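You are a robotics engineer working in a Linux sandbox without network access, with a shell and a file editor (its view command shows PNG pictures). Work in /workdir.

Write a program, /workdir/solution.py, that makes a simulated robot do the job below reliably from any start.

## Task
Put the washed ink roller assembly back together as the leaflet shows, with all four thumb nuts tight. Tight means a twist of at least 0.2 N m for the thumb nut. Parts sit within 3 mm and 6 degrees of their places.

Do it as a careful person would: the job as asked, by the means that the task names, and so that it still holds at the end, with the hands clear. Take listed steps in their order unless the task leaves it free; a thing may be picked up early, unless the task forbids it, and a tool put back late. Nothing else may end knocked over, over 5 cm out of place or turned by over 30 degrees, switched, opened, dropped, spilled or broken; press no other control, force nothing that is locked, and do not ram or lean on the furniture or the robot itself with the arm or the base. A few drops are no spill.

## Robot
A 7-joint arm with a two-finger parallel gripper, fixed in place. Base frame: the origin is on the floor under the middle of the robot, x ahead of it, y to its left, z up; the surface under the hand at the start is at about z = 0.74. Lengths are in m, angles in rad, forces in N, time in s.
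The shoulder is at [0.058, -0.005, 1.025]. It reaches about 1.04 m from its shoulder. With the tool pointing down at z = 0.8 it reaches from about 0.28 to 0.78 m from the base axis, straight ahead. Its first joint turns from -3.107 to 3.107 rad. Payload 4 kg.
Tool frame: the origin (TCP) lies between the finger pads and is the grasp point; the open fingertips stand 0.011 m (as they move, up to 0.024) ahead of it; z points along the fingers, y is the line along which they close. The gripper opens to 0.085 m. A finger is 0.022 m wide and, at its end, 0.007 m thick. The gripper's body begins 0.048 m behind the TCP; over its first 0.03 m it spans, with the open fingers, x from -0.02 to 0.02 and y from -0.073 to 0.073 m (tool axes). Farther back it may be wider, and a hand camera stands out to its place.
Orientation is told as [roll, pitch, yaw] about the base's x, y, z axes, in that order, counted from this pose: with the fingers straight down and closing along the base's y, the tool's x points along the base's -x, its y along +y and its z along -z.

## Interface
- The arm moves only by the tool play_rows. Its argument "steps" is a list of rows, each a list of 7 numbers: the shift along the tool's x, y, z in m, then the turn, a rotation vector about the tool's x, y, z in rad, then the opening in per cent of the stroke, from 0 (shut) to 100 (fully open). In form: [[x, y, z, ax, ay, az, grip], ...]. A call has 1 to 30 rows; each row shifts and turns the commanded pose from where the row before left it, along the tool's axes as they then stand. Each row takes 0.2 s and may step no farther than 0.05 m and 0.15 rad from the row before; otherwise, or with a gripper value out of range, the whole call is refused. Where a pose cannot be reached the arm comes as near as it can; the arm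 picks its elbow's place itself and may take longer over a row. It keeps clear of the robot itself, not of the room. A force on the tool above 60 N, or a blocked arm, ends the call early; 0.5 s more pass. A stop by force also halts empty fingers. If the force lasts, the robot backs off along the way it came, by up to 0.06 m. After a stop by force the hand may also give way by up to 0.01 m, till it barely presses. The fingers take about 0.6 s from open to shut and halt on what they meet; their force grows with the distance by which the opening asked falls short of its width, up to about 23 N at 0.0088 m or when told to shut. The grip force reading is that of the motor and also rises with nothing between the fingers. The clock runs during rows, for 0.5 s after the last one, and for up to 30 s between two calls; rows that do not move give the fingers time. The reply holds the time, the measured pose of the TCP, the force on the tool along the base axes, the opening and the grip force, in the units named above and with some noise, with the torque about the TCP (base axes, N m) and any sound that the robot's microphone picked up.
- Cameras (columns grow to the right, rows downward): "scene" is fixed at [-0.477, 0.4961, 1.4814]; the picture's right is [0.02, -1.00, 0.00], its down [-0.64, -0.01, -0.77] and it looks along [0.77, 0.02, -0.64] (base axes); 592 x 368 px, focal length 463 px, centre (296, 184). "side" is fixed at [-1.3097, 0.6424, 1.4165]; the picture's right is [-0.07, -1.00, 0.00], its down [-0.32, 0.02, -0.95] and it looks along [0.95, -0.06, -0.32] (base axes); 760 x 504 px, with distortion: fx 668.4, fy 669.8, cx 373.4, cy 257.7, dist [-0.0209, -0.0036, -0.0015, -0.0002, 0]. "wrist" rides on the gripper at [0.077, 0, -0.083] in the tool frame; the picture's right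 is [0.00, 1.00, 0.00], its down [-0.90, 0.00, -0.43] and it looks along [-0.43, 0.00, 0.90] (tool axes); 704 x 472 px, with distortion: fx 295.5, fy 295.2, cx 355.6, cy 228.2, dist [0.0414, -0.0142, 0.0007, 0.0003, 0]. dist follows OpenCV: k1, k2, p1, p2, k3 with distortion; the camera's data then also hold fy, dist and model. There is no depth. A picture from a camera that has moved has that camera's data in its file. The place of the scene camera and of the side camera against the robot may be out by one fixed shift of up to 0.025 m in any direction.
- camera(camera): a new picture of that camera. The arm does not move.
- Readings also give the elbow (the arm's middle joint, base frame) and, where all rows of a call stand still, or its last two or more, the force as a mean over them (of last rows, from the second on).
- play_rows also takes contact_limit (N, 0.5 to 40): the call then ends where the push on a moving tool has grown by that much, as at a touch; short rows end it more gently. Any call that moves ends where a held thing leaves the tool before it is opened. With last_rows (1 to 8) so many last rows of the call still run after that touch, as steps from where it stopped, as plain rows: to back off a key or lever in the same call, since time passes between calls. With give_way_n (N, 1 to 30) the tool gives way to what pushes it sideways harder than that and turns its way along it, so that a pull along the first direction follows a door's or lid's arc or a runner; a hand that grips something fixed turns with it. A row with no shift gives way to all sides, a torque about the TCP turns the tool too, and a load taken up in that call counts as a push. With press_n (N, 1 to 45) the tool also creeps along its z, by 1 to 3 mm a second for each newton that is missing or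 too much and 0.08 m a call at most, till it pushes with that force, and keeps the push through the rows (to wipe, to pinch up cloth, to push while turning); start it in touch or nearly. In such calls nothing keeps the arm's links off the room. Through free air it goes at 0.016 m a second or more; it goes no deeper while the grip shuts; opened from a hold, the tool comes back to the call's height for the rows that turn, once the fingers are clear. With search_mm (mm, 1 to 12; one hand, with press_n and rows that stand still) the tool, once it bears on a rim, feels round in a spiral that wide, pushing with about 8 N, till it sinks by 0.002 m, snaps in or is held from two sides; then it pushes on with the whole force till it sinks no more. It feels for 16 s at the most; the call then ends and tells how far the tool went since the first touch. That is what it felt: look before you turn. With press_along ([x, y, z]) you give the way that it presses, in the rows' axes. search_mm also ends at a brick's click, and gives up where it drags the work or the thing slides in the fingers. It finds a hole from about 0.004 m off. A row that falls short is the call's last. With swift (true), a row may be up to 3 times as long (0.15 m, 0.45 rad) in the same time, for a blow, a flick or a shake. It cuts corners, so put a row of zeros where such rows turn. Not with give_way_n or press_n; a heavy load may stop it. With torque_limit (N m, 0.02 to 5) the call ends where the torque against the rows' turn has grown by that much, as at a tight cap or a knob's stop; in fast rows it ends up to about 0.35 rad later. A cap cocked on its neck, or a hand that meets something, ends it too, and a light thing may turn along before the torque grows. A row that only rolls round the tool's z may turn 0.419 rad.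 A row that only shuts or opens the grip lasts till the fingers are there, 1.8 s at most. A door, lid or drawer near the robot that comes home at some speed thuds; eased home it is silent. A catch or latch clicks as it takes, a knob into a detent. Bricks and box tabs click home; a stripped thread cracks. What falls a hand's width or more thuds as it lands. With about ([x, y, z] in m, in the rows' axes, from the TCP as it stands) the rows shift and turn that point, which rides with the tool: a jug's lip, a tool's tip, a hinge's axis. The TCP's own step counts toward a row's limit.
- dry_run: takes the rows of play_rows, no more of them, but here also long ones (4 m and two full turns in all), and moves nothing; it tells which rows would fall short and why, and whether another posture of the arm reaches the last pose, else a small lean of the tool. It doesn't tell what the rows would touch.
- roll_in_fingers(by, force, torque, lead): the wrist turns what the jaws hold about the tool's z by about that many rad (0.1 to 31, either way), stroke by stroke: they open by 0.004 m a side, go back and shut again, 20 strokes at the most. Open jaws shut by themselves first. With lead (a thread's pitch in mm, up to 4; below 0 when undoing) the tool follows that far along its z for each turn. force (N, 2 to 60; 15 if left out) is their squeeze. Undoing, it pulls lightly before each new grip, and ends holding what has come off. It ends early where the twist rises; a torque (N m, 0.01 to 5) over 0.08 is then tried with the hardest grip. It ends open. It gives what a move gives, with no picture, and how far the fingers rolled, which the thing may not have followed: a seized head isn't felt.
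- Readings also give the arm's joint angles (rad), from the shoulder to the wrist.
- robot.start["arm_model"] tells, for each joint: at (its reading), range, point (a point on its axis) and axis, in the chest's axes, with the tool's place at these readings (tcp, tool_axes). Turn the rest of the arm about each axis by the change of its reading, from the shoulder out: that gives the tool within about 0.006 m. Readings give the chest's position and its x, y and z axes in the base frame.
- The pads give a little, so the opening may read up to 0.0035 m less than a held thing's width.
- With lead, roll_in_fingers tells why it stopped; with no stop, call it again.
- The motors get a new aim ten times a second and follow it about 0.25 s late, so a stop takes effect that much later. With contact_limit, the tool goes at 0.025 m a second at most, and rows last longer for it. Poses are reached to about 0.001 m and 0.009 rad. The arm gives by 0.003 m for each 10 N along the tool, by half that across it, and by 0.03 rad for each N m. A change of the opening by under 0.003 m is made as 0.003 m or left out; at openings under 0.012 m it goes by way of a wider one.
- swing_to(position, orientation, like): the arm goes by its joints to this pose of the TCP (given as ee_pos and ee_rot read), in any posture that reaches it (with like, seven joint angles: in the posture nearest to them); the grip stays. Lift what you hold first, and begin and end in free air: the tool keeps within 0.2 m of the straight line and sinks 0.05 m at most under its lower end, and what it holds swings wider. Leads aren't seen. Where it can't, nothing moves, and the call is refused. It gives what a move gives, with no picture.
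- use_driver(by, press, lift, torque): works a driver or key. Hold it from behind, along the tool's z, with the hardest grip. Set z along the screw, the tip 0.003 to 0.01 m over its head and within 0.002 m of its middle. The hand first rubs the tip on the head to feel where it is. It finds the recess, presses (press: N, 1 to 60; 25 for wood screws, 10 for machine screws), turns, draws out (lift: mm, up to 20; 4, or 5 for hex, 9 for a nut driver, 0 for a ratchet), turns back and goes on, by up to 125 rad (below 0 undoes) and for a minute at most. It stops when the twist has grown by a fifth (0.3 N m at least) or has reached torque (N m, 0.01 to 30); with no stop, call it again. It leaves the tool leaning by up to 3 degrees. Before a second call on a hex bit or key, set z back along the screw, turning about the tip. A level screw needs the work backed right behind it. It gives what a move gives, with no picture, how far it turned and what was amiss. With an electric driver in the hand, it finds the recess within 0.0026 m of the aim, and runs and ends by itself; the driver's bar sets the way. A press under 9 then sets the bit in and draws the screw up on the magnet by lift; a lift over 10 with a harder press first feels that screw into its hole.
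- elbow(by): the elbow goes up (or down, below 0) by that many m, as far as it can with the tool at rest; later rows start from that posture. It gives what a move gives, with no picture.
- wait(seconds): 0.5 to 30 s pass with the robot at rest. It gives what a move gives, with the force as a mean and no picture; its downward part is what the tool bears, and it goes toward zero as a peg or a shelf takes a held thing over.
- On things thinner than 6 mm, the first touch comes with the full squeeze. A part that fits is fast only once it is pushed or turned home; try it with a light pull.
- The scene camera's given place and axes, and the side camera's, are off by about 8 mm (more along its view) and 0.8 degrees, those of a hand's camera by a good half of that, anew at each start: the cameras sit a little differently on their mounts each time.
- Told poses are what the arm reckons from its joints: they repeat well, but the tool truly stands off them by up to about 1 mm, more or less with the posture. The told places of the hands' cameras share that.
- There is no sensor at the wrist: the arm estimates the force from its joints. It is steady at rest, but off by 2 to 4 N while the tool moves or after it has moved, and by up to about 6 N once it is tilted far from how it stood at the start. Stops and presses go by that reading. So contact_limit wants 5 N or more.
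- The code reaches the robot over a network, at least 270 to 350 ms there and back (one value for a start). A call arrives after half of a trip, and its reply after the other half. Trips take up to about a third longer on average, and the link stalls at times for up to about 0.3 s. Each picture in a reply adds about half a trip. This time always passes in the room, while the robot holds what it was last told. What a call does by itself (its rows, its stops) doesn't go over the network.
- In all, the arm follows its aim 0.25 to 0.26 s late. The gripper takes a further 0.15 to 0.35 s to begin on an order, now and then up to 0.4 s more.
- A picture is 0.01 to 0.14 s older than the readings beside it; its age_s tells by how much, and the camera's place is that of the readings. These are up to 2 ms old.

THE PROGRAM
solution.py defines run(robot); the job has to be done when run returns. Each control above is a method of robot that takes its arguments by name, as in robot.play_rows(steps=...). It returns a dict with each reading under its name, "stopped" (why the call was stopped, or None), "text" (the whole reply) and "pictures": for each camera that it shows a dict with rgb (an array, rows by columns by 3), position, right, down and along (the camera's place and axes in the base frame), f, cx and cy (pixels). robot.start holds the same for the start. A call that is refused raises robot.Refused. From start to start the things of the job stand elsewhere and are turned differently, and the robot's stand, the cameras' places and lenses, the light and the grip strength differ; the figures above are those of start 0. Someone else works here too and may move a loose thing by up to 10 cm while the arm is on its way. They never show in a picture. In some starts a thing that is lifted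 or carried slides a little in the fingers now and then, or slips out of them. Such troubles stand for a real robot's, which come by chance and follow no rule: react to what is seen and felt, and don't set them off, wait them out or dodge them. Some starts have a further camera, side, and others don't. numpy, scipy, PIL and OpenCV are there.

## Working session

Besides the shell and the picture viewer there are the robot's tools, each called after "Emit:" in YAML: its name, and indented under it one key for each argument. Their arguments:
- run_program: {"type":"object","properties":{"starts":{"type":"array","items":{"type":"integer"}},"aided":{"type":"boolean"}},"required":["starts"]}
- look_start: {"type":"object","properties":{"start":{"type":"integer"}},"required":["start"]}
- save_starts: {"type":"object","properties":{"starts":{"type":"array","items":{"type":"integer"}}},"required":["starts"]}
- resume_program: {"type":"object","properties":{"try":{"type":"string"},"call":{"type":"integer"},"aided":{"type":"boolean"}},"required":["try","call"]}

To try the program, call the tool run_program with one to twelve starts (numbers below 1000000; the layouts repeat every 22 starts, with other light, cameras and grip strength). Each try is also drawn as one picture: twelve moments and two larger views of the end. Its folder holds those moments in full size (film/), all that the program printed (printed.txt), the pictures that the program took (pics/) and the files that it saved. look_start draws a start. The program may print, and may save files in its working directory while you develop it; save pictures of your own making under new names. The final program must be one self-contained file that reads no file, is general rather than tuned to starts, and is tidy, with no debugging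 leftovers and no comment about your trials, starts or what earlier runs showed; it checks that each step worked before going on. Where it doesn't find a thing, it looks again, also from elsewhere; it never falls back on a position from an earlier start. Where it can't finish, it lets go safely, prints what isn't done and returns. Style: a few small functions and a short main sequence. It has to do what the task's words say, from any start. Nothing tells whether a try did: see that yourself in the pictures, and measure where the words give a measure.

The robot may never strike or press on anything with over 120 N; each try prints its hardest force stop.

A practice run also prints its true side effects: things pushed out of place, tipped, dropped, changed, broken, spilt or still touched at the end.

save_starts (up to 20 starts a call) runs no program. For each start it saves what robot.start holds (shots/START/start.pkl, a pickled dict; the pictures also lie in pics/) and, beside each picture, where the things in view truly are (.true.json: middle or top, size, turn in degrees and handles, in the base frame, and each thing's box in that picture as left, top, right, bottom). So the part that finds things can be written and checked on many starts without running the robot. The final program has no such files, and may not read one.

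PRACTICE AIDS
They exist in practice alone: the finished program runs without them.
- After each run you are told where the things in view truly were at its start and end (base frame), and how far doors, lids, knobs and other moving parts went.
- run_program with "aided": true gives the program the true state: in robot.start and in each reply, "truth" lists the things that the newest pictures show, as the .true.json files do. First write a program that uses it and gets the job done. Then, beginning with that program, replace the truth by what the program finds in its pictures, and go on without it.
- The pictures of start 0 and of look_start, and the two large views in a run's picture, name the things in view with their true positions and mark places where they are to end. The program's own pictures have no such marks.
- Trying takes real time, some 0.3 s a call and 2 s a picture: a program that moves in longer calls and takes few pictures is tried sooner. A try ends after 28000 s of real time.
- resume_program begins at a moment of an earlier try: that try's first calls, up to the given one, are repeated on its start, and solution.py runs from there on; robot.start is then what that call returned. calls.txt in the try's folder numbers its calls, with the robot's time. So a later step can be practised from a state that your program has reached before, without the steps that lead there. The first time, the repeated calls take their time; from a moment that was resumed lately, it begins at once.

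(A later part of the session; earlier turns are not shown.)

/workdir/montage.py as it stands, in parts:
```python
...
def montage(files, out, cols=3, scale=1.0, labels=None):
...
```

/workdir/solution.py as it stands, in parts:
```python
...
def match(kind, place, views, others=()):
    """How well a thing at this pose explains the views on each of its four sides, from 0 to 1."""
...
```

Emit:
run_program:
  starts: [312,313,314,315,316,317,318,319,320,321,322,323]

```text
start 312: the program ran to its end; ended at 1671 s after 642 calls; force stops 0; side effects: none; picture: runs/030_start312/film.png
truly, at the start (base frame, m): roller frame middle [0.439, 0.352, 0.789], turned -136.0 degrees; drip pan middle [0.326, 0.498, 0.748], turned -49.0 degrees; bronze bearing middle [0.287, 0.325, 0.758], turned 41.0 degrees; bronze bearing middle [0.186, 0.604, 0.758], turned 124.0 degrees; nylon bearing middle [0.275, 0.442, 0.758], turned -175.0 degrees; nylon bearing middle [0.409, 0.716, 0.758], turned -114.0 degrees; bronze bearing middle [0.204, 0.65, 0.758], turned 84.0 degrees; bronze bearing middle [0.529, 0.497, 0.758], turned 77.0 degrees; rubber roller middle [0.592, 0.2, 0.769], turned -63.0 degrees; copper roller middle [0.659, 0.234, 0.769], turned -63.0 degrees; rubber roller middle [0.525, 0.166, 0.769], turned -63.0 degrees; keeper bar middle [0.19, 0.502, 0.745], turned -111.0 degrees; keeper bar middle [0.423, 0.573, 0.745], turned -143.0 degrees; thumb nut middle [0.279, 0.666, 0.747], turned -94.0 degrees; thumb nut middle [0.098, 0.61, 0.747], turned 95.0 degrees; thumb nut middle [0.726, 0.076, 0.747], turned 61.0 degrees
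truly, at the end (base frame, m): roller frame middle [0.439, 0.352, 0.789], turned -136.0 degrees; drip pan middle [0.439, 0.353, 0.762], turned -135.0 degrees; bronze bearing middle [0.407, 0.282, 0.799], turned -136.0 degrees; bronze bearing middle [0.511, 0.381, 0.799], turned 44.0 degrees; nylon bearing middle [0.387, 0.303, 0.799], turned 43.0 degrees; nylon bearing middle [0.491, 0.402, 0.799], turned 44.0 degrees; bronze bearing middle [0.471, 0.423, 0.799], turned -136.0 degrees; bronze bearing middle [0.366, 0.324, 0.799], turned -137.0 degrees; rubber roller middle [0.419, 0.374, 0.792], turned 43.0 degrees; copper roller middle [0.439, 0.352, 0.81], turned 44.0 degrees; rubber roller middle [0.459, 0.332, 0.792], turned 43.0 degrees; keeper bar middle [0.491, 0.402, 0.822], turned 44.0 degrees; keeper bar middle [0.387, 0.302, 0.822], turned 44.0 degrees; thumb nut middle [0.425, 0.262, 0.834], turned -143.0 degrees; thumb nut middle [0.452, 0.443, 0.834], turned 7.0 degrees; thumb nut middle [0.529, 0.362, 0.834], turned 65.0 degrees

start 313: the program ran to its end; ended at 1771 s after 694 calls; force stops 0; side effects: none; picture: runs/030_start313/film.png
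truly, at the start (base frame, m): roller frame middle [0.373, 0.384, 0.789], turned -48.0 degrees; drip pan middle [0.212, 0.328, 0.748], turned 117.0 degrees; bronze bearing middle [0.157, 0.555, 0.758], turned 69.0 degrees; bronze bearing middle [0.198, 0.467, 0.758], turned -111.0 degrees; nylon bearing middle [0.055, 0.567, 0.758], turned 122.0 degrees; nylon bearing middle [0.114, 0.482, 0.758], turned -45.0 degrees; bronze bearing middle [0.311, 0.53, 0.758], turned -23.0 degrees; bronze bearing middle [0.216, 0.547, 0.758], turned -139.0 degrees; rubber roller middle [0.488, 0.182, 0.769], turned -51.0 degrees; copper roller middle [0.547, 0.229, 0.769], turned -51.0 degrees; rubber roller middle [0.43, 0.135, 0.769], turned -51.0 degrees; keeper bar middle [0.188, 0.73, 0.745], turned -39.0 degrees; keeper bar middle [0.321, 0.745, 0.745], turned 172.0 degrees; thumb nut middle [0.089, 0.52, 0.747], turned 162.0 degrees; thumb nut middle [0.151, 0.808, 0.747], turned -92.0 degrees; thumb nut middle [0.582, 0.328, 0.747], turned -155.0 degrees
truly, at the end (base frame, m): roller frame middle [0.372, 0.384, 0.789], turned -48.0 degrees; drip pan middle [0.372, 0.385, 0.762], turned 131.0 degrees; bronze bearing middle [0.303, 0.418, 0.799], turned -48.0 degrees; bronze bearing middle [0.399, 0.311, 0.799], turned 132.0 degrees; nylon bearing middle [0.325, 0.438, 0.799], turned 132.0 degrees; nylon bearing middle [0.421, 0.331, 0.799], turned -48.0 degrees; bronze bearing middle [0.443, 0.35, 0.799], turned -48.0 degrees; bronze bearing middle [0.346, 0.457, 0.799], turned 132.0 degrees; rubber roller middle [0.395, 0.404, 0.792], turned 132.0 degrees; copper roller middle [0.373, 0.384, 0.81], turned 132.0 degrees; rubber roller middle [0.351, 0.365, 0.792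], turned 132.0 degrees; keeper bar middle [0.421, 0.331, 0.822], turned -48.0 degrees; keeper bar middle [0.326, 0.438, 0.822], turned 132.0 degrees; thumb nut middle [0.379, 0.293, 0.834], turned 94.0 degrees; thumb nut middle [0.283, 0.4, 0.834], turned -149.0 degrees; thumb nut middle [0.462, 0.368, 0.834], turned -162.0 degrees
the thumb nut did not go in; trying again

start 314: the program ran to its end; ended at 2152 s after 991 calls; force stops 0; side effects: none; picture: runs/030_start314/film.png
truly, at the start (base frame, m): roller frame middle [0.598, 0.019, 0.789], turned -170.0 degrees; drip pan middle [0.411, 0.045, 0.748], turned -43.0 degrees; bronze bearing middle [0.562, 0.202, 0.758], turned 160.0 degrees; bronze bearing middle [0.44, 0.142, 0.758], turned 115.0 degrees; nylon bearing middle [0.64, 0.25, 0.758], turned 29.0 degrees; nylon bearing middle [0.827, 0.271, 0.758], turned 79.0 degrees; bronze bearing middle [0.456, 0.285, 0.758], turned 97.0 degrees; bronze bearing middle [0.602, 0.394, 0.758], turned 42.0 degrees; rubber roller middle [0.491, -0.245, 0.769], turned -90.0 degrees; copper roller middle [0.566, -0.245, 0.769], turned -90.0 degrees; rubber roller middle [0.416, -0.245, 0.769], turned -90.0 degrees; keeper bar middle [0.555, 0.329, 0.745], turned -79.0 degrees; keeper bar middle [0.454, 0.522, 0.745], turned 78.0 degrees; thumb nut middle [0.684, 0.444, 0.747], turned -91.0 degrees; thumb nut middle [0.483, 0.43, 0.747], turned -79.0 degrees; thumb nut middle [0.561, -0.388, 0.747], turned 127.0 degrees
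truly, at the end (base frame, m): roller frame middle [0.598, 0.019, 0.789], turned -170.0 degrees; drip pan middle [0.598, 0.02, 0.762], turned 9.0 degrees; bronze bearing middle [0.532, -0.022, 0.799], turned 10.0 degrees; bronze bearing middle [0.522, 0.035, 0.799], turned 10.0 degrees; nylon bearing middle [0.527, 0.006, 0.799], turned 10.0 degrees; nylon bearing middle [0.669, 0.031, 0.799], turned 10.0 degrees; bronze bearing middle [0.674, 0.003, 0.799], turned 10.0 degrees; bronze bearing middle [0.664, 0.06, 0.799], turned 10.0 degrees; rubber roller middle [0.603, -0.01, 0.792], turned 10.0 degrees; copper roller middle [0.598, 0.018, 0.81], turned 10.0 degrees; rubber roller middle [0.594, 0.047, 0.792], turned 10.0 degrees; keeper bar middle [0.527, 0.008, 0.822], turned -170.0 degrees; keeper bar middle [0.669, 0.031, 0.822], turned 10.0 degrees; thumb nut middle [0.659, 0.087, 0.834], turned -159.0 degrees; thumb nut middle [0.678, -0.024, 0.834], turned -127.0 degrees; thumb nut middle [0.517, 0.062, 0.834], turned 129.0 degrees
the bronze bearing slipped out of the fingers; trying again
the thumb nut slipped out of the fingers; trying again

start 315: the program ran to its end; ended at 1589 s after 610 calls; force stops 0; side effects: none; picture: runs/030_start315/film.png
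truly, at the start (base frame, m): roller frame middle [0.449, 0.452, 0.789], turned -44.0 degrees; drip pan middle [0.377, 0.299, 0.748], turned -163.0 degrees; bronze bearing middle [0.156, 0.581, 0.758], turned -72.0 degrees; bronze bearing middle [0.265, 0.447, 0.758], turned -90.0 degrees; nylon bearing middle [0.442, 0.611, 0.758], turned -111.0 degrees; nylon bearing middle [0.213, 0.618, 0.758], turned 61.0 degrees; bronze bearing middle [0.262, 0.568, 0.758], turned -28.0 degrees; bronze bearing middle [0.233, 0.484, 0.758], turned 111.0 degrees; rubber roller middle [0.561, 0.223, 0.769], turned -24.0 degrees; copper roller middle [0.592, 0.292, 0.769], turned -24.0 degrees; rubber roller middle [0.531, 0.155, 0.769], turned -24.0 degrees; keeper bar middle [0.044, 0.732, 0.745], turned -134.0 degrees; keeper bar middle [0.259, 0.775, 0.745], turned 122.0 degrees; thumb nut middle [0.328, 0.59, 0.747], turned 114.0 degrees; thumb nut middle [0.141, 0.518, 0.747], turned -20.0 degrees; thumb nut middle [0.647, 0.049, 0.747], turned 78.0 degrees
truly, at the end (base frame, m): roller frame middle [0.449, 0.452, 0.789], turned -44.0 degrees; drip pan middle [0.449, 0.453, 0.762], turned -44.0 degrees; bronze bearing middle [0.377, 0.482, 0.799], turned -45.0 degrees; bronze bearing middle [0.52, 0.422, 0.799], turned -44.0 degrees; nylon bearing middle [0.5, 0.402, 0.799], turned -44.0 degrees; nylon bearing middle [0.397, 0.503, 0.799], turned -45.0 degrees; bronze bearing middle [0.418, 0.523, 0.799], turned -45.0 degrees; bronze bearing middle [0.48, 0.381, 0.799], turned 135.0 degrees; rubber roller middle [0.469, 0.472, 0.792], turned 135.0 degrees; copper roller middle [0.449, 0.452, 0.81], turned 136.0 degrees; rubber roller middle [0.428, 0.431, 0.792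], turned 135.0 degrees; keeper bar middle [0.398, 0.502, 0.822], turned 136.0 degrees; keeper bar middle [0.5, 0.402, 0.822], turned 136.0 degrees; thumb nut middle [0.539, 0.441, 0.834], turned 55.0 degrees; thumb nut middle [0.461, 0.361, 0.834], turned -79.0 degrees; thumb nut middle [0.437, 0.542, 0.834], turned 84.0 degrees

start 316: the program ran to its end; ended at 1594 s after 608 calls; force stops 0; side effects: none; picture: runs/030_start316/film.png
truly, at the start (base frame, m): roller frame middle [0.42, 0.36, 0.789], turned -48.0 degrees; drip pan middle [0.229, 0.287, 0.748], turned 138.0 degrees; bronze bearing middle [0.303, 0.472, 0.758], turned -56.0 degrees; bronze bearing middle [0.025, 0.583, 0.758], turned 129.0 degrees; nylon bearing middle [0.133, 0.37, 0.758], turned -75.0 degrees; nylon bearing middle [-0.043, 0.572, 0.758], turned -51.0 degrees; bronze bearing middle [0.092, 0.541, 0.758], turned -1.0 degrees; bronze bearing middle [0.041, 0.518, 0.758], turned -122.0 degrees; rubber roller middle [0.522, 0.11, 0.769], turned -28.0 degrees; copper roller middle [0.557, 0.176, 0.769], turned -28.0 degrees; rubber roller middle [0.486, 0.044, 0.769], turned -28.0 degrees; keeper bar middle [0.206, 0.586, 0.745], turned -30.0 degrees; keeper bar middle [0.297, 0.737, 0.745], turned 6.0 degrees; thumb nut middle [0.254, 0.45, 0.747], turned -146.0 degrees; thumb nut middle [0.208, 0.399, 0.747], turned -159.0 degrees; thumb nut middle [0.629, -0.094, 0.747], turned -14.0 degrees
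truly, at the end (base frame, m): roller frame middle [0.42, 0.36, 0.789], turned -48.0 degrees; drip pan middle [0.421, 0.36, 0.762], turned 131.0 degrees; bronze bearing middle [0.49, 0.327, 0.799], turned -48.0 degrees; bronze bearing middle [0.35, 0.394, 0.799], turned 132.0 degrees; nylon bearing middle [0.469, 0.307, 0.799], turned -48.0 degrees; nylon bearing middle [0.372, 0.414, 0.799], turned -48.0 degrees; bronze bearing middle [0.447, 0.287, 0.799], turned -48.0 degrees; bronze bearing middle [0.394, 0.434, 0.799], turned 132.0 degrees; rubber roller middle [0.442, 0.381, 0.792], turned 132.0 degrees; copper roller middle [0.421, 0.36, 0.81], turned 132.0 degrees; rubber roller middle [0.398, 0.342, 0.792], turned 132.0 degrees; keeper bar middle [0.468, 0.307, 0.822], turned -48.0 degrees; keeper bar middle [0.372, 0.413, 0.822], turned -48.0 degrees; thumb nut middle [0.51, 0.345, 0.834], turned 146.0 degrees; thumb nut middle [0.427, 0.269, 0.834], turned 133.0 degrees; thumb nut middle [0.33, 0.376, 0.834], turned 9.0 degrees

start 317: the program ran to its end; ended at 1956 s after 732 calls; force stops 0; side effects: none; picture: runs/030_start317/film.png
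truly, at the start (base frame, m): roller frame middle [0.558, 0.121, 0.789], turned -83.0 degrees; drip pan middle [0.369, 0.054, 0.748], turned 67.0 degrees; bronze bearing middle [0.491, 0.364, 0.758], turned 0.0 degrees; bronze bearing middle [0.462, 0.558, 0.758], turned 77.0 degrees; nylon bearing middle [0.422, 0.304, 0.758], turned -23.0 degrees; nylon bearing middle [0.428, 0.361, 0.758], turned -176.0 degrees; bronze bearing middle [0.557, 0.555, 0.758], turned -48.0 degrees; bronze bearing middle [0.353, 0.392, 0.758], turned -95.0 degrees; rubber roller middle [0.51, -0.121, 0.769], turned -85.0 degrees; copper roller middle [0.585, -0.115, 0.769], turned -85.0 degrees; rubber roller middle [0.436, -0.127, 0.769], turned -85.0 degrees; keeper bar middle [0.618, 0.365, 0.745], turned 6.0 degrees; keeper bar middle [0.608, 0.469, 0.745], turned -94.0 degrees; thumb nut middle [0.434, 0.2, 0.747], turned 129.0 degrees; thumb nut middle [0.37, 0.301, 0.747], turned 170.0 degrees; thumb nut middle [0.703, -0.273, 0.747], turned -55.0 degrees
truly, at the end (base frame, m): roller frame middle [0.558, 0.121, 0.789], turned -83.0 degrees; drip pan middle [0.559, 0.12, 0.762], turned -83.0 degrees; bronze bearing middle [0.595, 0.054, 0.799], turned -83.0 degrees; bronze bearing middle [0.52, 0.189, 0.799], turned 97.0 degrees; nylon bearing middle [0.566, 0.05, 0.799], turned -83.0 degrees; nylon bearing middle [0.549, 0.193, 0.799], turned 97.0 degrees; bronze bearing middle [0.577, 0.196, 0.799], turned -83.0 degrees; bronze bearing middle [0.538, 0.046, 0.799], turned -83.0 degrees; rubber roller middle [0.586, 0.124, 0.792], turned 97.0 degrees; copper roller middle [0.558, 0.122, 0.81], turned 97.0 degrees; rubber roller middle [0.529, 0.118, 0.792], turned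 97.0 degrees; keeper bar middle [0.567, 0.049, 0.822], turned -83.0 degrees; keeper bar middle [0.55, 0.193, 0.822], turned -83.0 degrees; thumb nut middle [0.622, 0.057, 0.834], turned 68.0 degrees; thumb nut middle [0.511, 0.043, 0.834], turned 107.0 degrees; thumb nut middle [0.493, 0.186, 0.834], turned 111.0 degrees
the drip pan slipped out of the fingers; trying again
the rubber roller slipped out of the fingers; trying again
the thumb nut slipped out of the fingers; trying again

start 318: the program ran to its end; ended at 1578 s after 607 calls; force stops 0; side effects: none; picture: runs/030_start318/film.png
truly, at the start (base frame, m): roller frame middle [0.547, 0.063, 0.789], turned 174.0 degrees; drip pan middle [0.382, 0.117, 0.748], turned 104.0 degrees; bronze bearing middle [0.601, 0.295, 0.758], turned -88.0 degrees; bronze bearing middle [0.648, 0.351, 0.758], turned 53.0 degrees; nylon bearing middle [0.526, 0.236, 0.758], turned -40.0 degrees; nylon bearing middle [0.43, 0.299, 0.758], turned 5.0 degrees; bronze bearing middle [0.582, 0.381, 0.758], turned -51.0 degrees; bronze bearing middle [0.413, 0.371, 0.758], turned -111.0 degrees; rubber roller middle [0.529, -0.137, 0.769], turned -83.0 degrees; copper roller middle [0.604, -0.128, 0.769], turned -83.0 degrees; rubber roller middle [0.455, -0.146, 0.769], turned -83.0 degrees; keeper bar middle [0.763, 0.393, 0.745], turned 91.0 degrees; keeper bar middle [0.413, 0.505, 0.745], turned 110.0 degrees; thumb nut middle [0.374, 0.299, 0.747], turned -79.0 degrees; thumb nut middle [0.48, 0.361, 0.747], turned 34.0 degrees; thumb nut middle [0.368, -0.167, 0.747], turned -89.0 degrees
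truly, at the end (base frame, m): roller frame middle [0.547, 0.063, 0.789], turned 174.0 degrees; drip pan middle [0.546, 0.062, 0.762], turned -6.0 degrees; bronze bearing middle [0.473, 0.042, 0.799], turned -6.0 degrees; bronze bearing middle [0.478, 0.1, 0.799], turned 173.0 degrees; nylon bearing middle [0.476, 0.071, 0.799], turned -7.0 degrees; nylon bearing middle [0.619, 0.055, 0.799], turned -6.0 degrees; bronze bearing middle [0.616, 0.026, 0.799], turned -6.0 degrees; bronze bearing middle [0.622, 0.084, 0.799], turned -7.0 degrees; rubber roller middle [0.544, 0.034, 0.792], turned -6.0 degrees; copper roller middle [0.547, 0.063, 0.81], turned -6.0 degrees; rubber roller middle [0.551, 0.092, 0.792], turned -7.0 degrees; keeper bar middle [0.476, 0.071, 0.822], turned 174.0 degrees; keeper bar middle [0.619, 0.055, 0.822], turned 174.0 degrees; thumb nut middle [0.482, 0.127, 0.834], turned -133.0 degrees; thumb nut middle [0.612, -0.001, 0.834], turned -51.0 degrees; thumb nut middle [0.469, 0.015, 0.834], turned -115.0 degrees

start 319: the program ran to its end; ended at 1919 s after 711 calls; force stops 0; side effects: none; picture: runs/030_start319/film.png
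truly, at the start (base frame, m): roller frame middle [0.458, 0.555, 0.789], turned -53.0 degrees; drip pan middle [0.346, 0.439, 0.748], turned -6.0 degrees; bronze bearing middle [0.387, 0.336, 0.758], turned 150.0 degrees; bronze bearing middle [0.319, 0.673, 0.758], turned -168.0 degrees; nylon bearing middle [0.513, 0.386, 0.758], turned -148.0 degrees; nylon bearing middle [0.271, 0.815, 0.758], turned 30.0 degrees; bronze bearing middle [0.184, 0.68, 0.758], turned 39.0 degrees; bronze bearing middle [0.294, 0.59, 0.758], turned -114.0 degrees; rubber roller middle [0.656, 0.26, 0.769], turned -55.0 degrees; copper roller middle [0.717, 0.303, 0.769], turned -55.0 degrees; rubber roller middle [0.594, 0.217, 0.769], turned -55.0 degrees; keeper bar middle [0.365, 0.741, 0.745], turned 78.0 degrees; keeper bar middle [0.226, 0.531, 0.745], turned 40.0 degrees; thumb nut middle [0.244, 0.622, 0.747], turned -108.0 degrees; thumb nut middle [0.11, 0.678, 0.747], turned 2.0 degrees; thumb nut middle [0.67, 0.071, 0.747], turned 28.0 degrees
truly, at the end (base frame, m): roller frame middle [0.458, 0.555, 0.789], turned -53.0 degrees; drip pan middle [0.459, 0.555, 0.762], turned 127.0 degrees; bronze bearing middle [0.438, 0.63, 0.799], turned 127.0 degrees; bronze bearing middle [0.477, 0.48, 0.799], turned 127.0 degrees; nylon bearing middle [0.501, 0.497, 0.799], turned 127.0 degrees; nylon bearing middle [0.414, 0.613, 0.799], turned -53.0 degrees; bronze bearing middle [0.391, 0.595, 0.799], turned -53.0 degrees; bronze bearing middle [0.524, 0.514, 0.799], turned 126.0 degrees; rubber roller middle [0.48, 0.573, 0.792], turned 126.0 degrees; copper roller middle [0.458, 0.555, 0.81], turned 127.0 degrees; rubber roller middle [0.434, 0.539, 0.792], turned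 127.0 degrees; keeper bar middle [0.416, 0.613, 0.822], turned 127.0 degrees; keeper bar middle [0.502, 0.497, 0.822], turned -53.0 degrees; thumb nut middle [0.456, 0.464, 0.834], turned 168.0 degrees; thumb nut middle [0.46, 0.646, 0.834], turned -47.0 degrees; thumb nut middle [0.37, 0.579, 0.834], turned 38.0 degrees

start 320: the program ran to its end; ended at 1542 s after 615 calls; force stops 0; side effects: none; picture: runs/030_start320/film.png
truly, at the start (base frame, m): roller frame middle [0.397, 0.475, 0.789], turned -43.0 degrees; drip pan middle [0.245, 0.428, 0.748], turned -59.0 degrees; bronze bearing middle [0.351, 0.315, 0.758], turned 72.0 degrees; bronze bearing middle [0.016, 0.748, 0.758], turned 7.0 degrees; nylon bearing middle [0.334, 0.71, 0.758], turned 102.0 degrees; nylon bearing middle [0.014, 0.684, 0.758], turned -166.0 degrees; bronze bearing middle [0.171, 0.477, 0.758], turned -65.0 degrees; bronze bearing middle [0.075, 0.655, 0.758], turned -164.0 degrees; rubber roller middle [0.546, 0.301, 0.769], turned -47.0 degrees; copper roller middle [0.601, 0.352, 0.769], turned -47.0 degrees; rubber roller middle [0.491, 0.25, 0.769], turned -47.0 degrees; keeper bar middle [0.198, 0.608, 0.745], turned 45.0 degrees; keeper bar middle [0.268, 0.649, 0.745], turned 81.0 degrees; thumb nut middle [0.155, 0.542, 0.747], turned -141.0 degrees; thumb nut middle [0.053, 0.566, 0.747], turned 69.0 degrees; thumb nut middle [0.452, 0.157, 0.747], turned 67.0 degrees
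truly, at the end (base frame, m): roller frame middle [0.397, 0.475, 0.789], turned -43.0 degrees; drip pan middle [0.397, 0.476, 0.762], turned -42.0 degrees; bronze bearing middle [0.47, 0.448, 0.799], turned 138.0 degrees; bronze bearing middle [0.325, 0.503, 0.799], turned -43.0 degrees; nylon bearing middle [0.45, 0.427, 0.799], turned 137.0 degrees; nylon bearing middle [0.344, 0.524, 0.799], turned 138.0 degrees; bronze bearing middle [0.431, 0.405, 0.799], turned -43.0 degrees; bronze bearing middle [0.363, 0.545, 0.799], turned 138.0 degrees; rubber roller middle [0.417, 0.496, 0.792], turned 138.0 degrees; copper roller middle [0.397, 0.475, 0.81], turned 138.0 degrees; rubber roller middle [0.378, 0.454, 0.792], turned 137.0 degrees; keeper bar middle [0.345, 0.524, 0.822], turned -43.0 degrees; keeper bar middle [0.45, 0.427, 0.822], turned 137.0 degrees; thumb nut middle [0.488, 0.468, 0.834], turned 150.0 degrees; thumb nut middle [0.306, 0.483, 0.834], turned 27.0 degrees; thumb nut middle [0.412, 0.385, 0.834], turned 57.0 degrees

start 321: the program ran to its end; ended at 1677 s after 640 calls; force stops 0; side effects: none; picture: runs/030_start321/film.png
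truly, at the start (base frame, m): roller frame middle [0.354, 0.472, 0.789], turned -50.0 degrees; drip pan middle [0.303, 0.288, 0.748], turned 12.0 degrees; bronze bearing middle [0.474, 0.517, 0.758], turned 166.0 degrees; bronze bearing middle [0.237, 0.598, 0.758], turned -92.0 degrees; nylon bearing middle [0.351, 0.839, 0.758], turned -47.0 degrees; nylon bearing middle [0.167, 0.51, 0.758], turned -93.0 degrees; bronze bearing middle [0.103, 0.686, 0.758], turned -19.0 degrees; bronze bearing middle [0.277, 0.379, 0.758], turned 128.0 degrees; rubber roller middle [0.524, 0.26, 0.769], turned -59.0 degrees; copper roller middle [0.588, 0.299, 0.769], turned -59.0 degrees; rubber roller middle [0.46, 0.222, 0.769], turned -59.0 degrees; keeper bar middle [0.127, 0.627, 0.745], turned 138.0 degrees; keeper bar middle [0.082, 0.517, 0.745], turned 51.0 degrees; thumb nut middle [-0.02, 0.733, 0.747], turned -160.0 degrees; thumb nut middle [0.087, 0.808, 0.747], turned 108.0 degrees; thumb nut middle [0.406, 0.143, 0.747], turned -109.0 degrees
truly, at the end (base frame, m): roller frame middle [0.354, 0.472, 0.789], turned -50.0 degrees; drip pan middle [0.353, 0.472, 0.762], turned 130.0 degrees; bronze bearing middle [0.378, 0.398, 0.799], turned -50.0 degrees; bronze bearing middle [0.329, 0.546, 0.799], turned -49.0 degrees; nylon bearing middle [0.307, 0.527, 0.799], turned -50.0 degrees; nylon bearing middle [0.4, 0.416, 0.799], turned -50.0 degrees; bronze bearing middle [0.285, 0.508, 0.799], turned -50.0 degrees; bronze bearing middle [0.423, 0.436, 0.799], turned 130.0 degrees; rubber roller middle [0.376, 0.491, 0.792], turned 130.0 degrees; copper roller middle [0.354, 0.472, 0.81], turned 130.0 degrees; rubber roller middle [0.331, 0.453, 0.792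], turned 130.0 degrees; keeper bar middle [0.401, 0.418, 0.822], turned 131.0 degrees; keeper bar middle [0.307, 0.527, 0.822], turned -50.0 degrees; thumb nut middle [0.264, 0.49, 0.834], turned 146.0 degrees; thumb nut middle [0.358, 0.381, 0.834], turned 27.0 degrees; thumb nut middle [0.443, 0.453, 0.834], turned -127.0 degrees

start 322: the program ran to its end; ended at 1651 s after 656 calls; force stops 0; side effects: none; picture: runs/030_start322/film.png
truly, at the start (base frame, m): roller frame middle [0.589, 0.232, 0.789], turned -46.0 degrees; drip pan middle [0.504, 0.082, 0.748], turned 71.0 degrees; bronze bearing middle [0.437, 0.322, 0.758], turned 40.0 degrees; bronze bearing middle [0.42, 0.169, 0.758], turned 157.0 degrees; nylon bearing middle [0.394, 0.304, 0.758], turned 48.0 degrees; nylon bearing middle [0.295, 0.303, 0.758], turned 157.0 degrees; bronze bearing middle [0.501, 0.377, 0.758], turned 114.0 degrees; bronze bearing middle [0.443, 0.426, 0.758], turned 144.0 degrees; rubber roller middle [0.716, 0.031, 0.769], turned -41.0 degrees; copper roller middle [0.766, 0.088, 0.769], turned -41.0 degrees; rubber roller middle [0.667, -0.025, 0.769], turned -41.0 degrees; keeper bar middle [0.223, 0.611, 0.745], turned 5.0 degrees; keeper bar middle [0.512, 0.591, 0.745], turned 142.0 degrees; thumb nut middle [0.306, 0.426, 0.747], turned -150.0 degrees; thumb nut middle [0.358, 0.475, 0.747], turned 169.0 degrees; thumb nut middle [0.83, -0.104, 0.747], turned 160.0 degrees
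truly, at the end (base frame, m): roller frame middle [0.589, 0.232, 0.789], turned -46.0 degrees; drip pan middle [0.589, 0.231, 0.762], turned -48.0 degrees; bronze bearing middle [0.519, 0.263, 0.799], turned -46.0 degrees; bronze bearing middle [0.561, 0.304, 0.799], turned 134.0 degrees; nylon bearing middle [0.539, 0.284, 0.799], turned 134.0 degrees; nylon bearing middle [0.639, 0.18, 0.799], turned 134.0 degrees; bronze bearing middle [0.66, 0.2, 0.799], turned 134.0 degrees; bronze bearing middle [0.618, 0.16, 0.799], turned 134.0 degrees; rubber roller middle [0.568, 0.211, 0.792], turned -46.0 degrees; copper roller middle [0.589, 0.232, 0.81], turned -46.0 degrees; rubber roller middle [0.61, 0.252, 0.792], turned -46.0 degrees; keeper bar middle [0.64, 0.18, 0.822], turned -46.0 degrees; keeper bar middle [0.54, 0.283, 0.822], turned 134.0 degrees; thumb nut middle [0.599, 0.141, 0.834], turned 137.0 degrees; thumb nut middle [0.579, 0.322, 0.834], turned 119.0 degrees; thumb nut middle [0.679, 0.219, 0.834], turned 143.0 degrees
the bronze bearing could not be gripped; trying again
the thumb nut slipped out of the fingers; trying again

start 323: the program ran to its end; ended at 1671 s after 636 calls; force stops 0; side effects: none; picture: runs/030_start323/film.png
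truly, at the start (base frame, m): roller frame middle [0.545, 0.404, 0.789], turned -48.0 degrees; drip pan middle [0.429, 0.266, 0.748], turned 2.0 degrees; bronze bearing middle [0.197, 0.606, 0.758], turned -59.0 degrees; bronze bearing middle [0.418, 0.505, 0.758], turned -27.0 degrees; nylon bearing middle [0.347, 0.316, 0.758], turned -135.0 degrees; nylon bearing middle [0.292, 0.63, 0.758], turned 47.0 degrees; bronze bearing middle [0.149, 0.586, 0.758], turned -152.0 degrees; bronze bearing middle [0.263, 0.509, 0.758], turned 105.0 degrees; rubber roller middle [0.63, 0.188, 0.769], turned -48.0 degrees; copper roller middle [0.686, 0.238, 0.769], turned -48.0 degrees; rubber roller middle [0.575, 0.138, 0.769], turned -48.0 degrees; keeper bar middle [0.321, 0.727, 0.745], turned -47.0 degrees; keeper bar middle [0.398, 0.678, 0.745], turned -8.0 degrees; thumb nut middle [0.128, 0.653, 0.747], turned 5.0 degrees; thumb nut middle [0.22, 0.546, 0.747], turned -76.0 degrees; thumb nut middle [0.768, 0.026, 0.747], turned -30.0 degrees
truly, at the end (base frame, m): roller frame middle [0.545, 0.404, 0.789], turned -48.0 degrees; drip pan middle [0.544, 0.404, 0.762], turned -48.0 degrees; bronze bearing middle [0.571, 0.331, 0.799], turned -48.0 degrees; bronze bearing middle [0.476, 0.439, 0.799], turned -48.0 degrees; nylon bearing middle [0.497, 0.458, 0.799], turned 131.0 degrees; nylon bearing middle [0.593, 0.35, 0.799], turned -49.0 degrees; bronze bearing middle [0.615, 0.37, 0.799], turned 132.0 degrees; bronze bearing middle [0.519, 0.478, 0.799], turned 132.0 degrees; rubber roller middle [0.523, 0.386, 0.792], turned -48.0 degrees; copper roller middle [0.544, 0.405, 0.81], turned -48.0 degrees; rubber roller middle [0.567, 0.424, 0.792], turned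 -48.0 degrees; keeper bar middle [0.593, 0.351, 0.822], turned -48.0 degrees; keeper bar middle [0.497, 0.459, 0.822], turned -48.0 degrees; thumb nut middle [0.635, 0.388, 0.834], turned -80.0 degrees; thumb nut middle [0.539, 0.495, 0.834], turned -129.0 degrees; thumb nut middle [0.551, 0.313, 0.834], turned -23.0 degrees
the drip pan cannot go into its seat as it is held; trying again
```

```bash
cd /workdir; cmp solution.py final_v10.py && echo same; ls runs/030_start314 runs/030_start314/film | head -40; sed -n '1,6p;400,412p' runs/030_start314/calls.txt | cut -c1-260; wc -l runs/030_start314/calls.txt
```

```text
same
runs/030_start314:
calls.txt
film
film.png
pics
printed.txt
solution.py

runs/030_start314/film:
00_0s.png
01_55s.png
02_138s.png
03_233s.png
04_342s.png
05_543s.png
06_751s.png
07_1088s.png
08_1270s.png
09_1563s.png
10_1826s.png
11_2152s.png
1 3.5 s swing_to
2 5.9 s play_rows
3 6.2 s camera
4 8.5 s play_rows
5 8.8 s camera
6 11.0 s play_rows
400 1021.3 s play_rows
401 1025.9 s play_rows
402 1027.3 s play_rows
403 1032.0 s play_rows
404 1033.0 s play_rows
405 1034.5 s play_rows
406 1039.2 s play_rows
407 1040.6 s play_rows
408 1045.2 s play_rows
409 1046.9 s play_rows
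410 1051.5 s play_rows
411 1052.9 s play_rows
412 1057.6 s play_rows
991 runs/030_start314/calls.txt
```

```bash
cd /workdir && cmp solution.py final_v10.py && echo same && ls runs | grep '^030' && ls runs/030_start312 runs/030_start312/film && cat montage.py
```

```text
same
030_start312
030_start313
030_start314
030_start315
030_start316
030_start317
030_start318
030_start319
030_start320
030_start321
030_start322
030_start323
runs/030_start312:
calls.txt
film
film.png
pics
printed.txt
solution.py

runs/030_start312/film:
00_0s.png
01_42s.png
02_110s.png
03_173s.png
04_254s.png
05_371s.png
06_583s.png
07_807s.png
08_1062s.png
09_1241s.png
10_1453s.png
11_1671s.png
import sys, cv2, numpy as np
def montage(files, out, cols=3, scale=1.0, labels=None):
    ims=[]
    for i,f in enumerate(files):
        im=cv2.imread(f) if isinstance(f,str) else f.copy()
        if scale!=1: im=cv2.resize(im,None,fx=scale,fy=scale,interpolation=cv2.INTER_AREA if scale<1 else cv2.INTER_CUBIC)
        lab = labels[i] if labels else (f if isinstance(f,str) else str(i))
        cv2.putText(im,str(lab)[-34:],(3,14),0,0.45,(0,255,255),1)
        ims.append(im)
    h=max(i.shape[0] for i in ims); w=max(i.shape[1] for i in ims)
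    rows=(len(ims)+cols-1)//cols
    M=np.zeros((rows*h,cols*w,3),np.uint8)
    for k,im in enumerate(ims):
        M[k//cols*h:k//cols*h+im.shape[0],k%cols*w:k%cols*w+im.shape[1]]=im
    cv2.imwrite(out,M)
if __name__=='__main__':
    montage(sys.argv[4:],sys.argv[1],int(sys.argv[2]),float(sys.argv[3]))
```

```bash
cd /workdir && python - <<'E'
import glob,cv2
from montage import montage
fs=[sorted(glob.glob(f'runs/030_start{s}/film/*'))[-1] for s in range(312,324)]
print([cv2.imread(f).shape for f in fs][:2])
print(cv2.imread('runs/030_start312/film.png').shape)
montage(fs,'m030_end.png',cols=3,scale=1.0,labels=[str(s) for s in range(312,324)])
E
ls runs/030_start312/pics | tail -8; for s in $(seq 312 323); do echo "== $s"; cat runs/030_start$s/printed.txt | head -8; tail -1 runs/030_start$s/calls.txt; done
```

```text
[(400, 640, 3), (400, 640, 3)]
(1000, 1280, 3)
594_wrist.json
594_wrist.png
596_wrist.json
596_wrist.png
600_wrist.json
600_wrist.png
698_wrist.json
698_wrist.png
== 312
642 1671.2 s play_rows
== 313
the thumb nut did not go in; trying again
694 1770.6 s play_rows
== 314
the bronze bearing slipped out of the fingers; trying again
the thumb nut slipped out of the fingers; trying again
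991 2151.8 s play_rows
== 315
610 1589.0 s play_rows
== 316
608 1593.8 s play_rows
== 317
the drip pan slipped out of the fingers; trying again
the rubber roller slipped out of the fingers; trying again
the thumb nut slipped out of the fingers; trying again
732 1956.2 s play_rows
== 318
607 1577.8 s play_rows
== 319
711 1918.4 s play_rows
== 320
615 1542.2 s play_rows
== 321
640 1676.8 s play_rows
== 322
the bronze bearing could not be gripped; trying again
the thumb nut slipped out of the fingers; trying again
656 1650.5 s play_rows
== 323
the drip pan cannot go into its seat as it is held; trying again
636 1670.4 s play_rows
```

View /workdir/runs/030_start314/film.png

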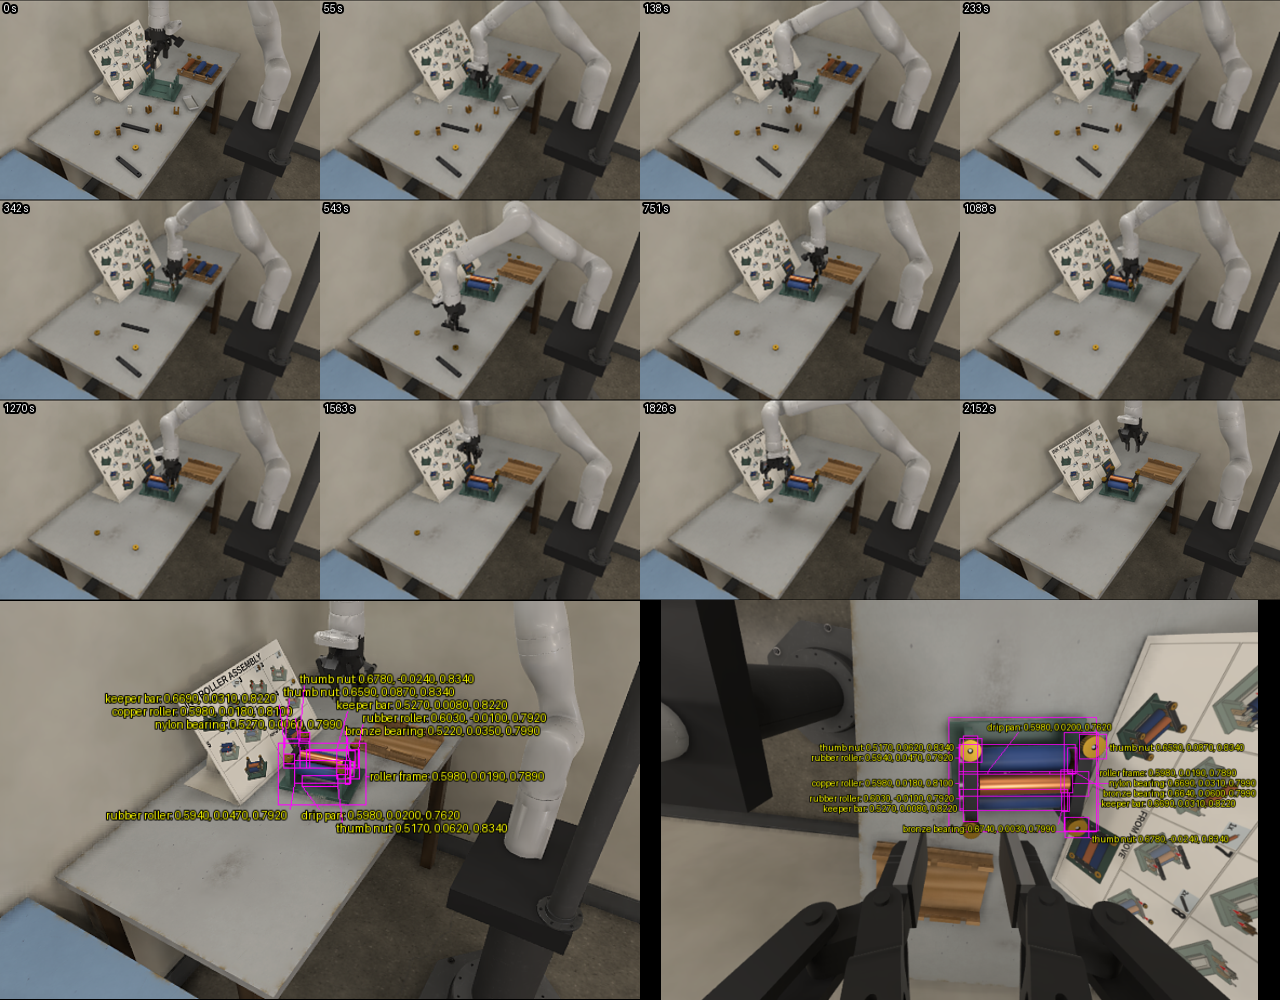

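```bash
cd /workdir && python - <<'E'
import glob,cv2,re
from montage import montage
ims=[cv2.imread(f'runs/030_start{s}/film.png')[600:1000,660:1260] for s in range(312,324)]
ims=[i[40:340,100:560] for i in ims]
montage(ims,'m030_wrist.png',cols=4,scale=1.0,labels=[str(s) for s in range(312,324)])
for s in (314,315,319):
    L=[l.split() for l in open(f'runs/030_start{s}/calls.txt') if re.match(r'\d',l)]
    print(s,len(L))
    out=[];prev=None;n=0;t0=0
    for l in L:
        nm=l[3]
        if nm!=prev:
            if prev: out.append(f'{prev}x{n}@{t0}')
            prev=nm;n=0;t0=l[1]
        n+=1
    out.append(f'{prev}x{n}@{t0}')
    print(' '.join(o for o in out if int(o.split('x')[-1].split('@')[0])>=14))
E
grep -n "^def " solution.py | tail -30
```

```text
314 991
play_rowsx117@622.0 play_rowsx380@931.2 play_rowsx95@1563.2 play_rowsx94@1907.8
315 610
play_rowsx94@495.2 play_rowsx95@780.4 play_rowsx94@1056.4 play_rowsx95@1347.2
319 711
play_rowsx95@781.7 play_rowsx94@1069.3 play_rowsx102@1352.8 play_rowsx95@1667.4
1245:def skewed(thing, angle):
1250:def within_reach(bench, tool):
1257:def can_turn(thing, grip):
1263:def grips(bench, thing, askew, depth, offset=0):
1285:def seating(bench, thing, seat, hold):
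1302:def lies_from(kind, hold):
1307:def regrips(bench, thing):
1319:def righting_holds(kind, lie):
1325:def can_serve(bench, thing, place, hold):
1332:def free_spots(bench, thing):
1344:def free_place(bench, thing, hold, lie):
1356:def ways_out(bench, thing):
1367:def drags(bench, thing):
1381:def stroke_round(bench, nut):
1398:def pick(bench, thing, grip):
1420:def let_go(bench):
1425:def set_down(bench, place=None):
1442:def fetch(bench, things):
1454:def drag(bench, things):
1470:def take(bench, kind, seat):
1489:def aim_at(bench, seat):
1497:def line_up(bench, seat):
1506:def lower(bench, seat, search):
1527:def insert(bench, seat):
1536:def check(bench, thing):
1544:def turn_nut(arm, tools, stepwise):
1558:def tighten(bench, nut):
1581:def fit_part(bench, kind, seat):
1601:def leave(bench):
1614:def run(robot):
```

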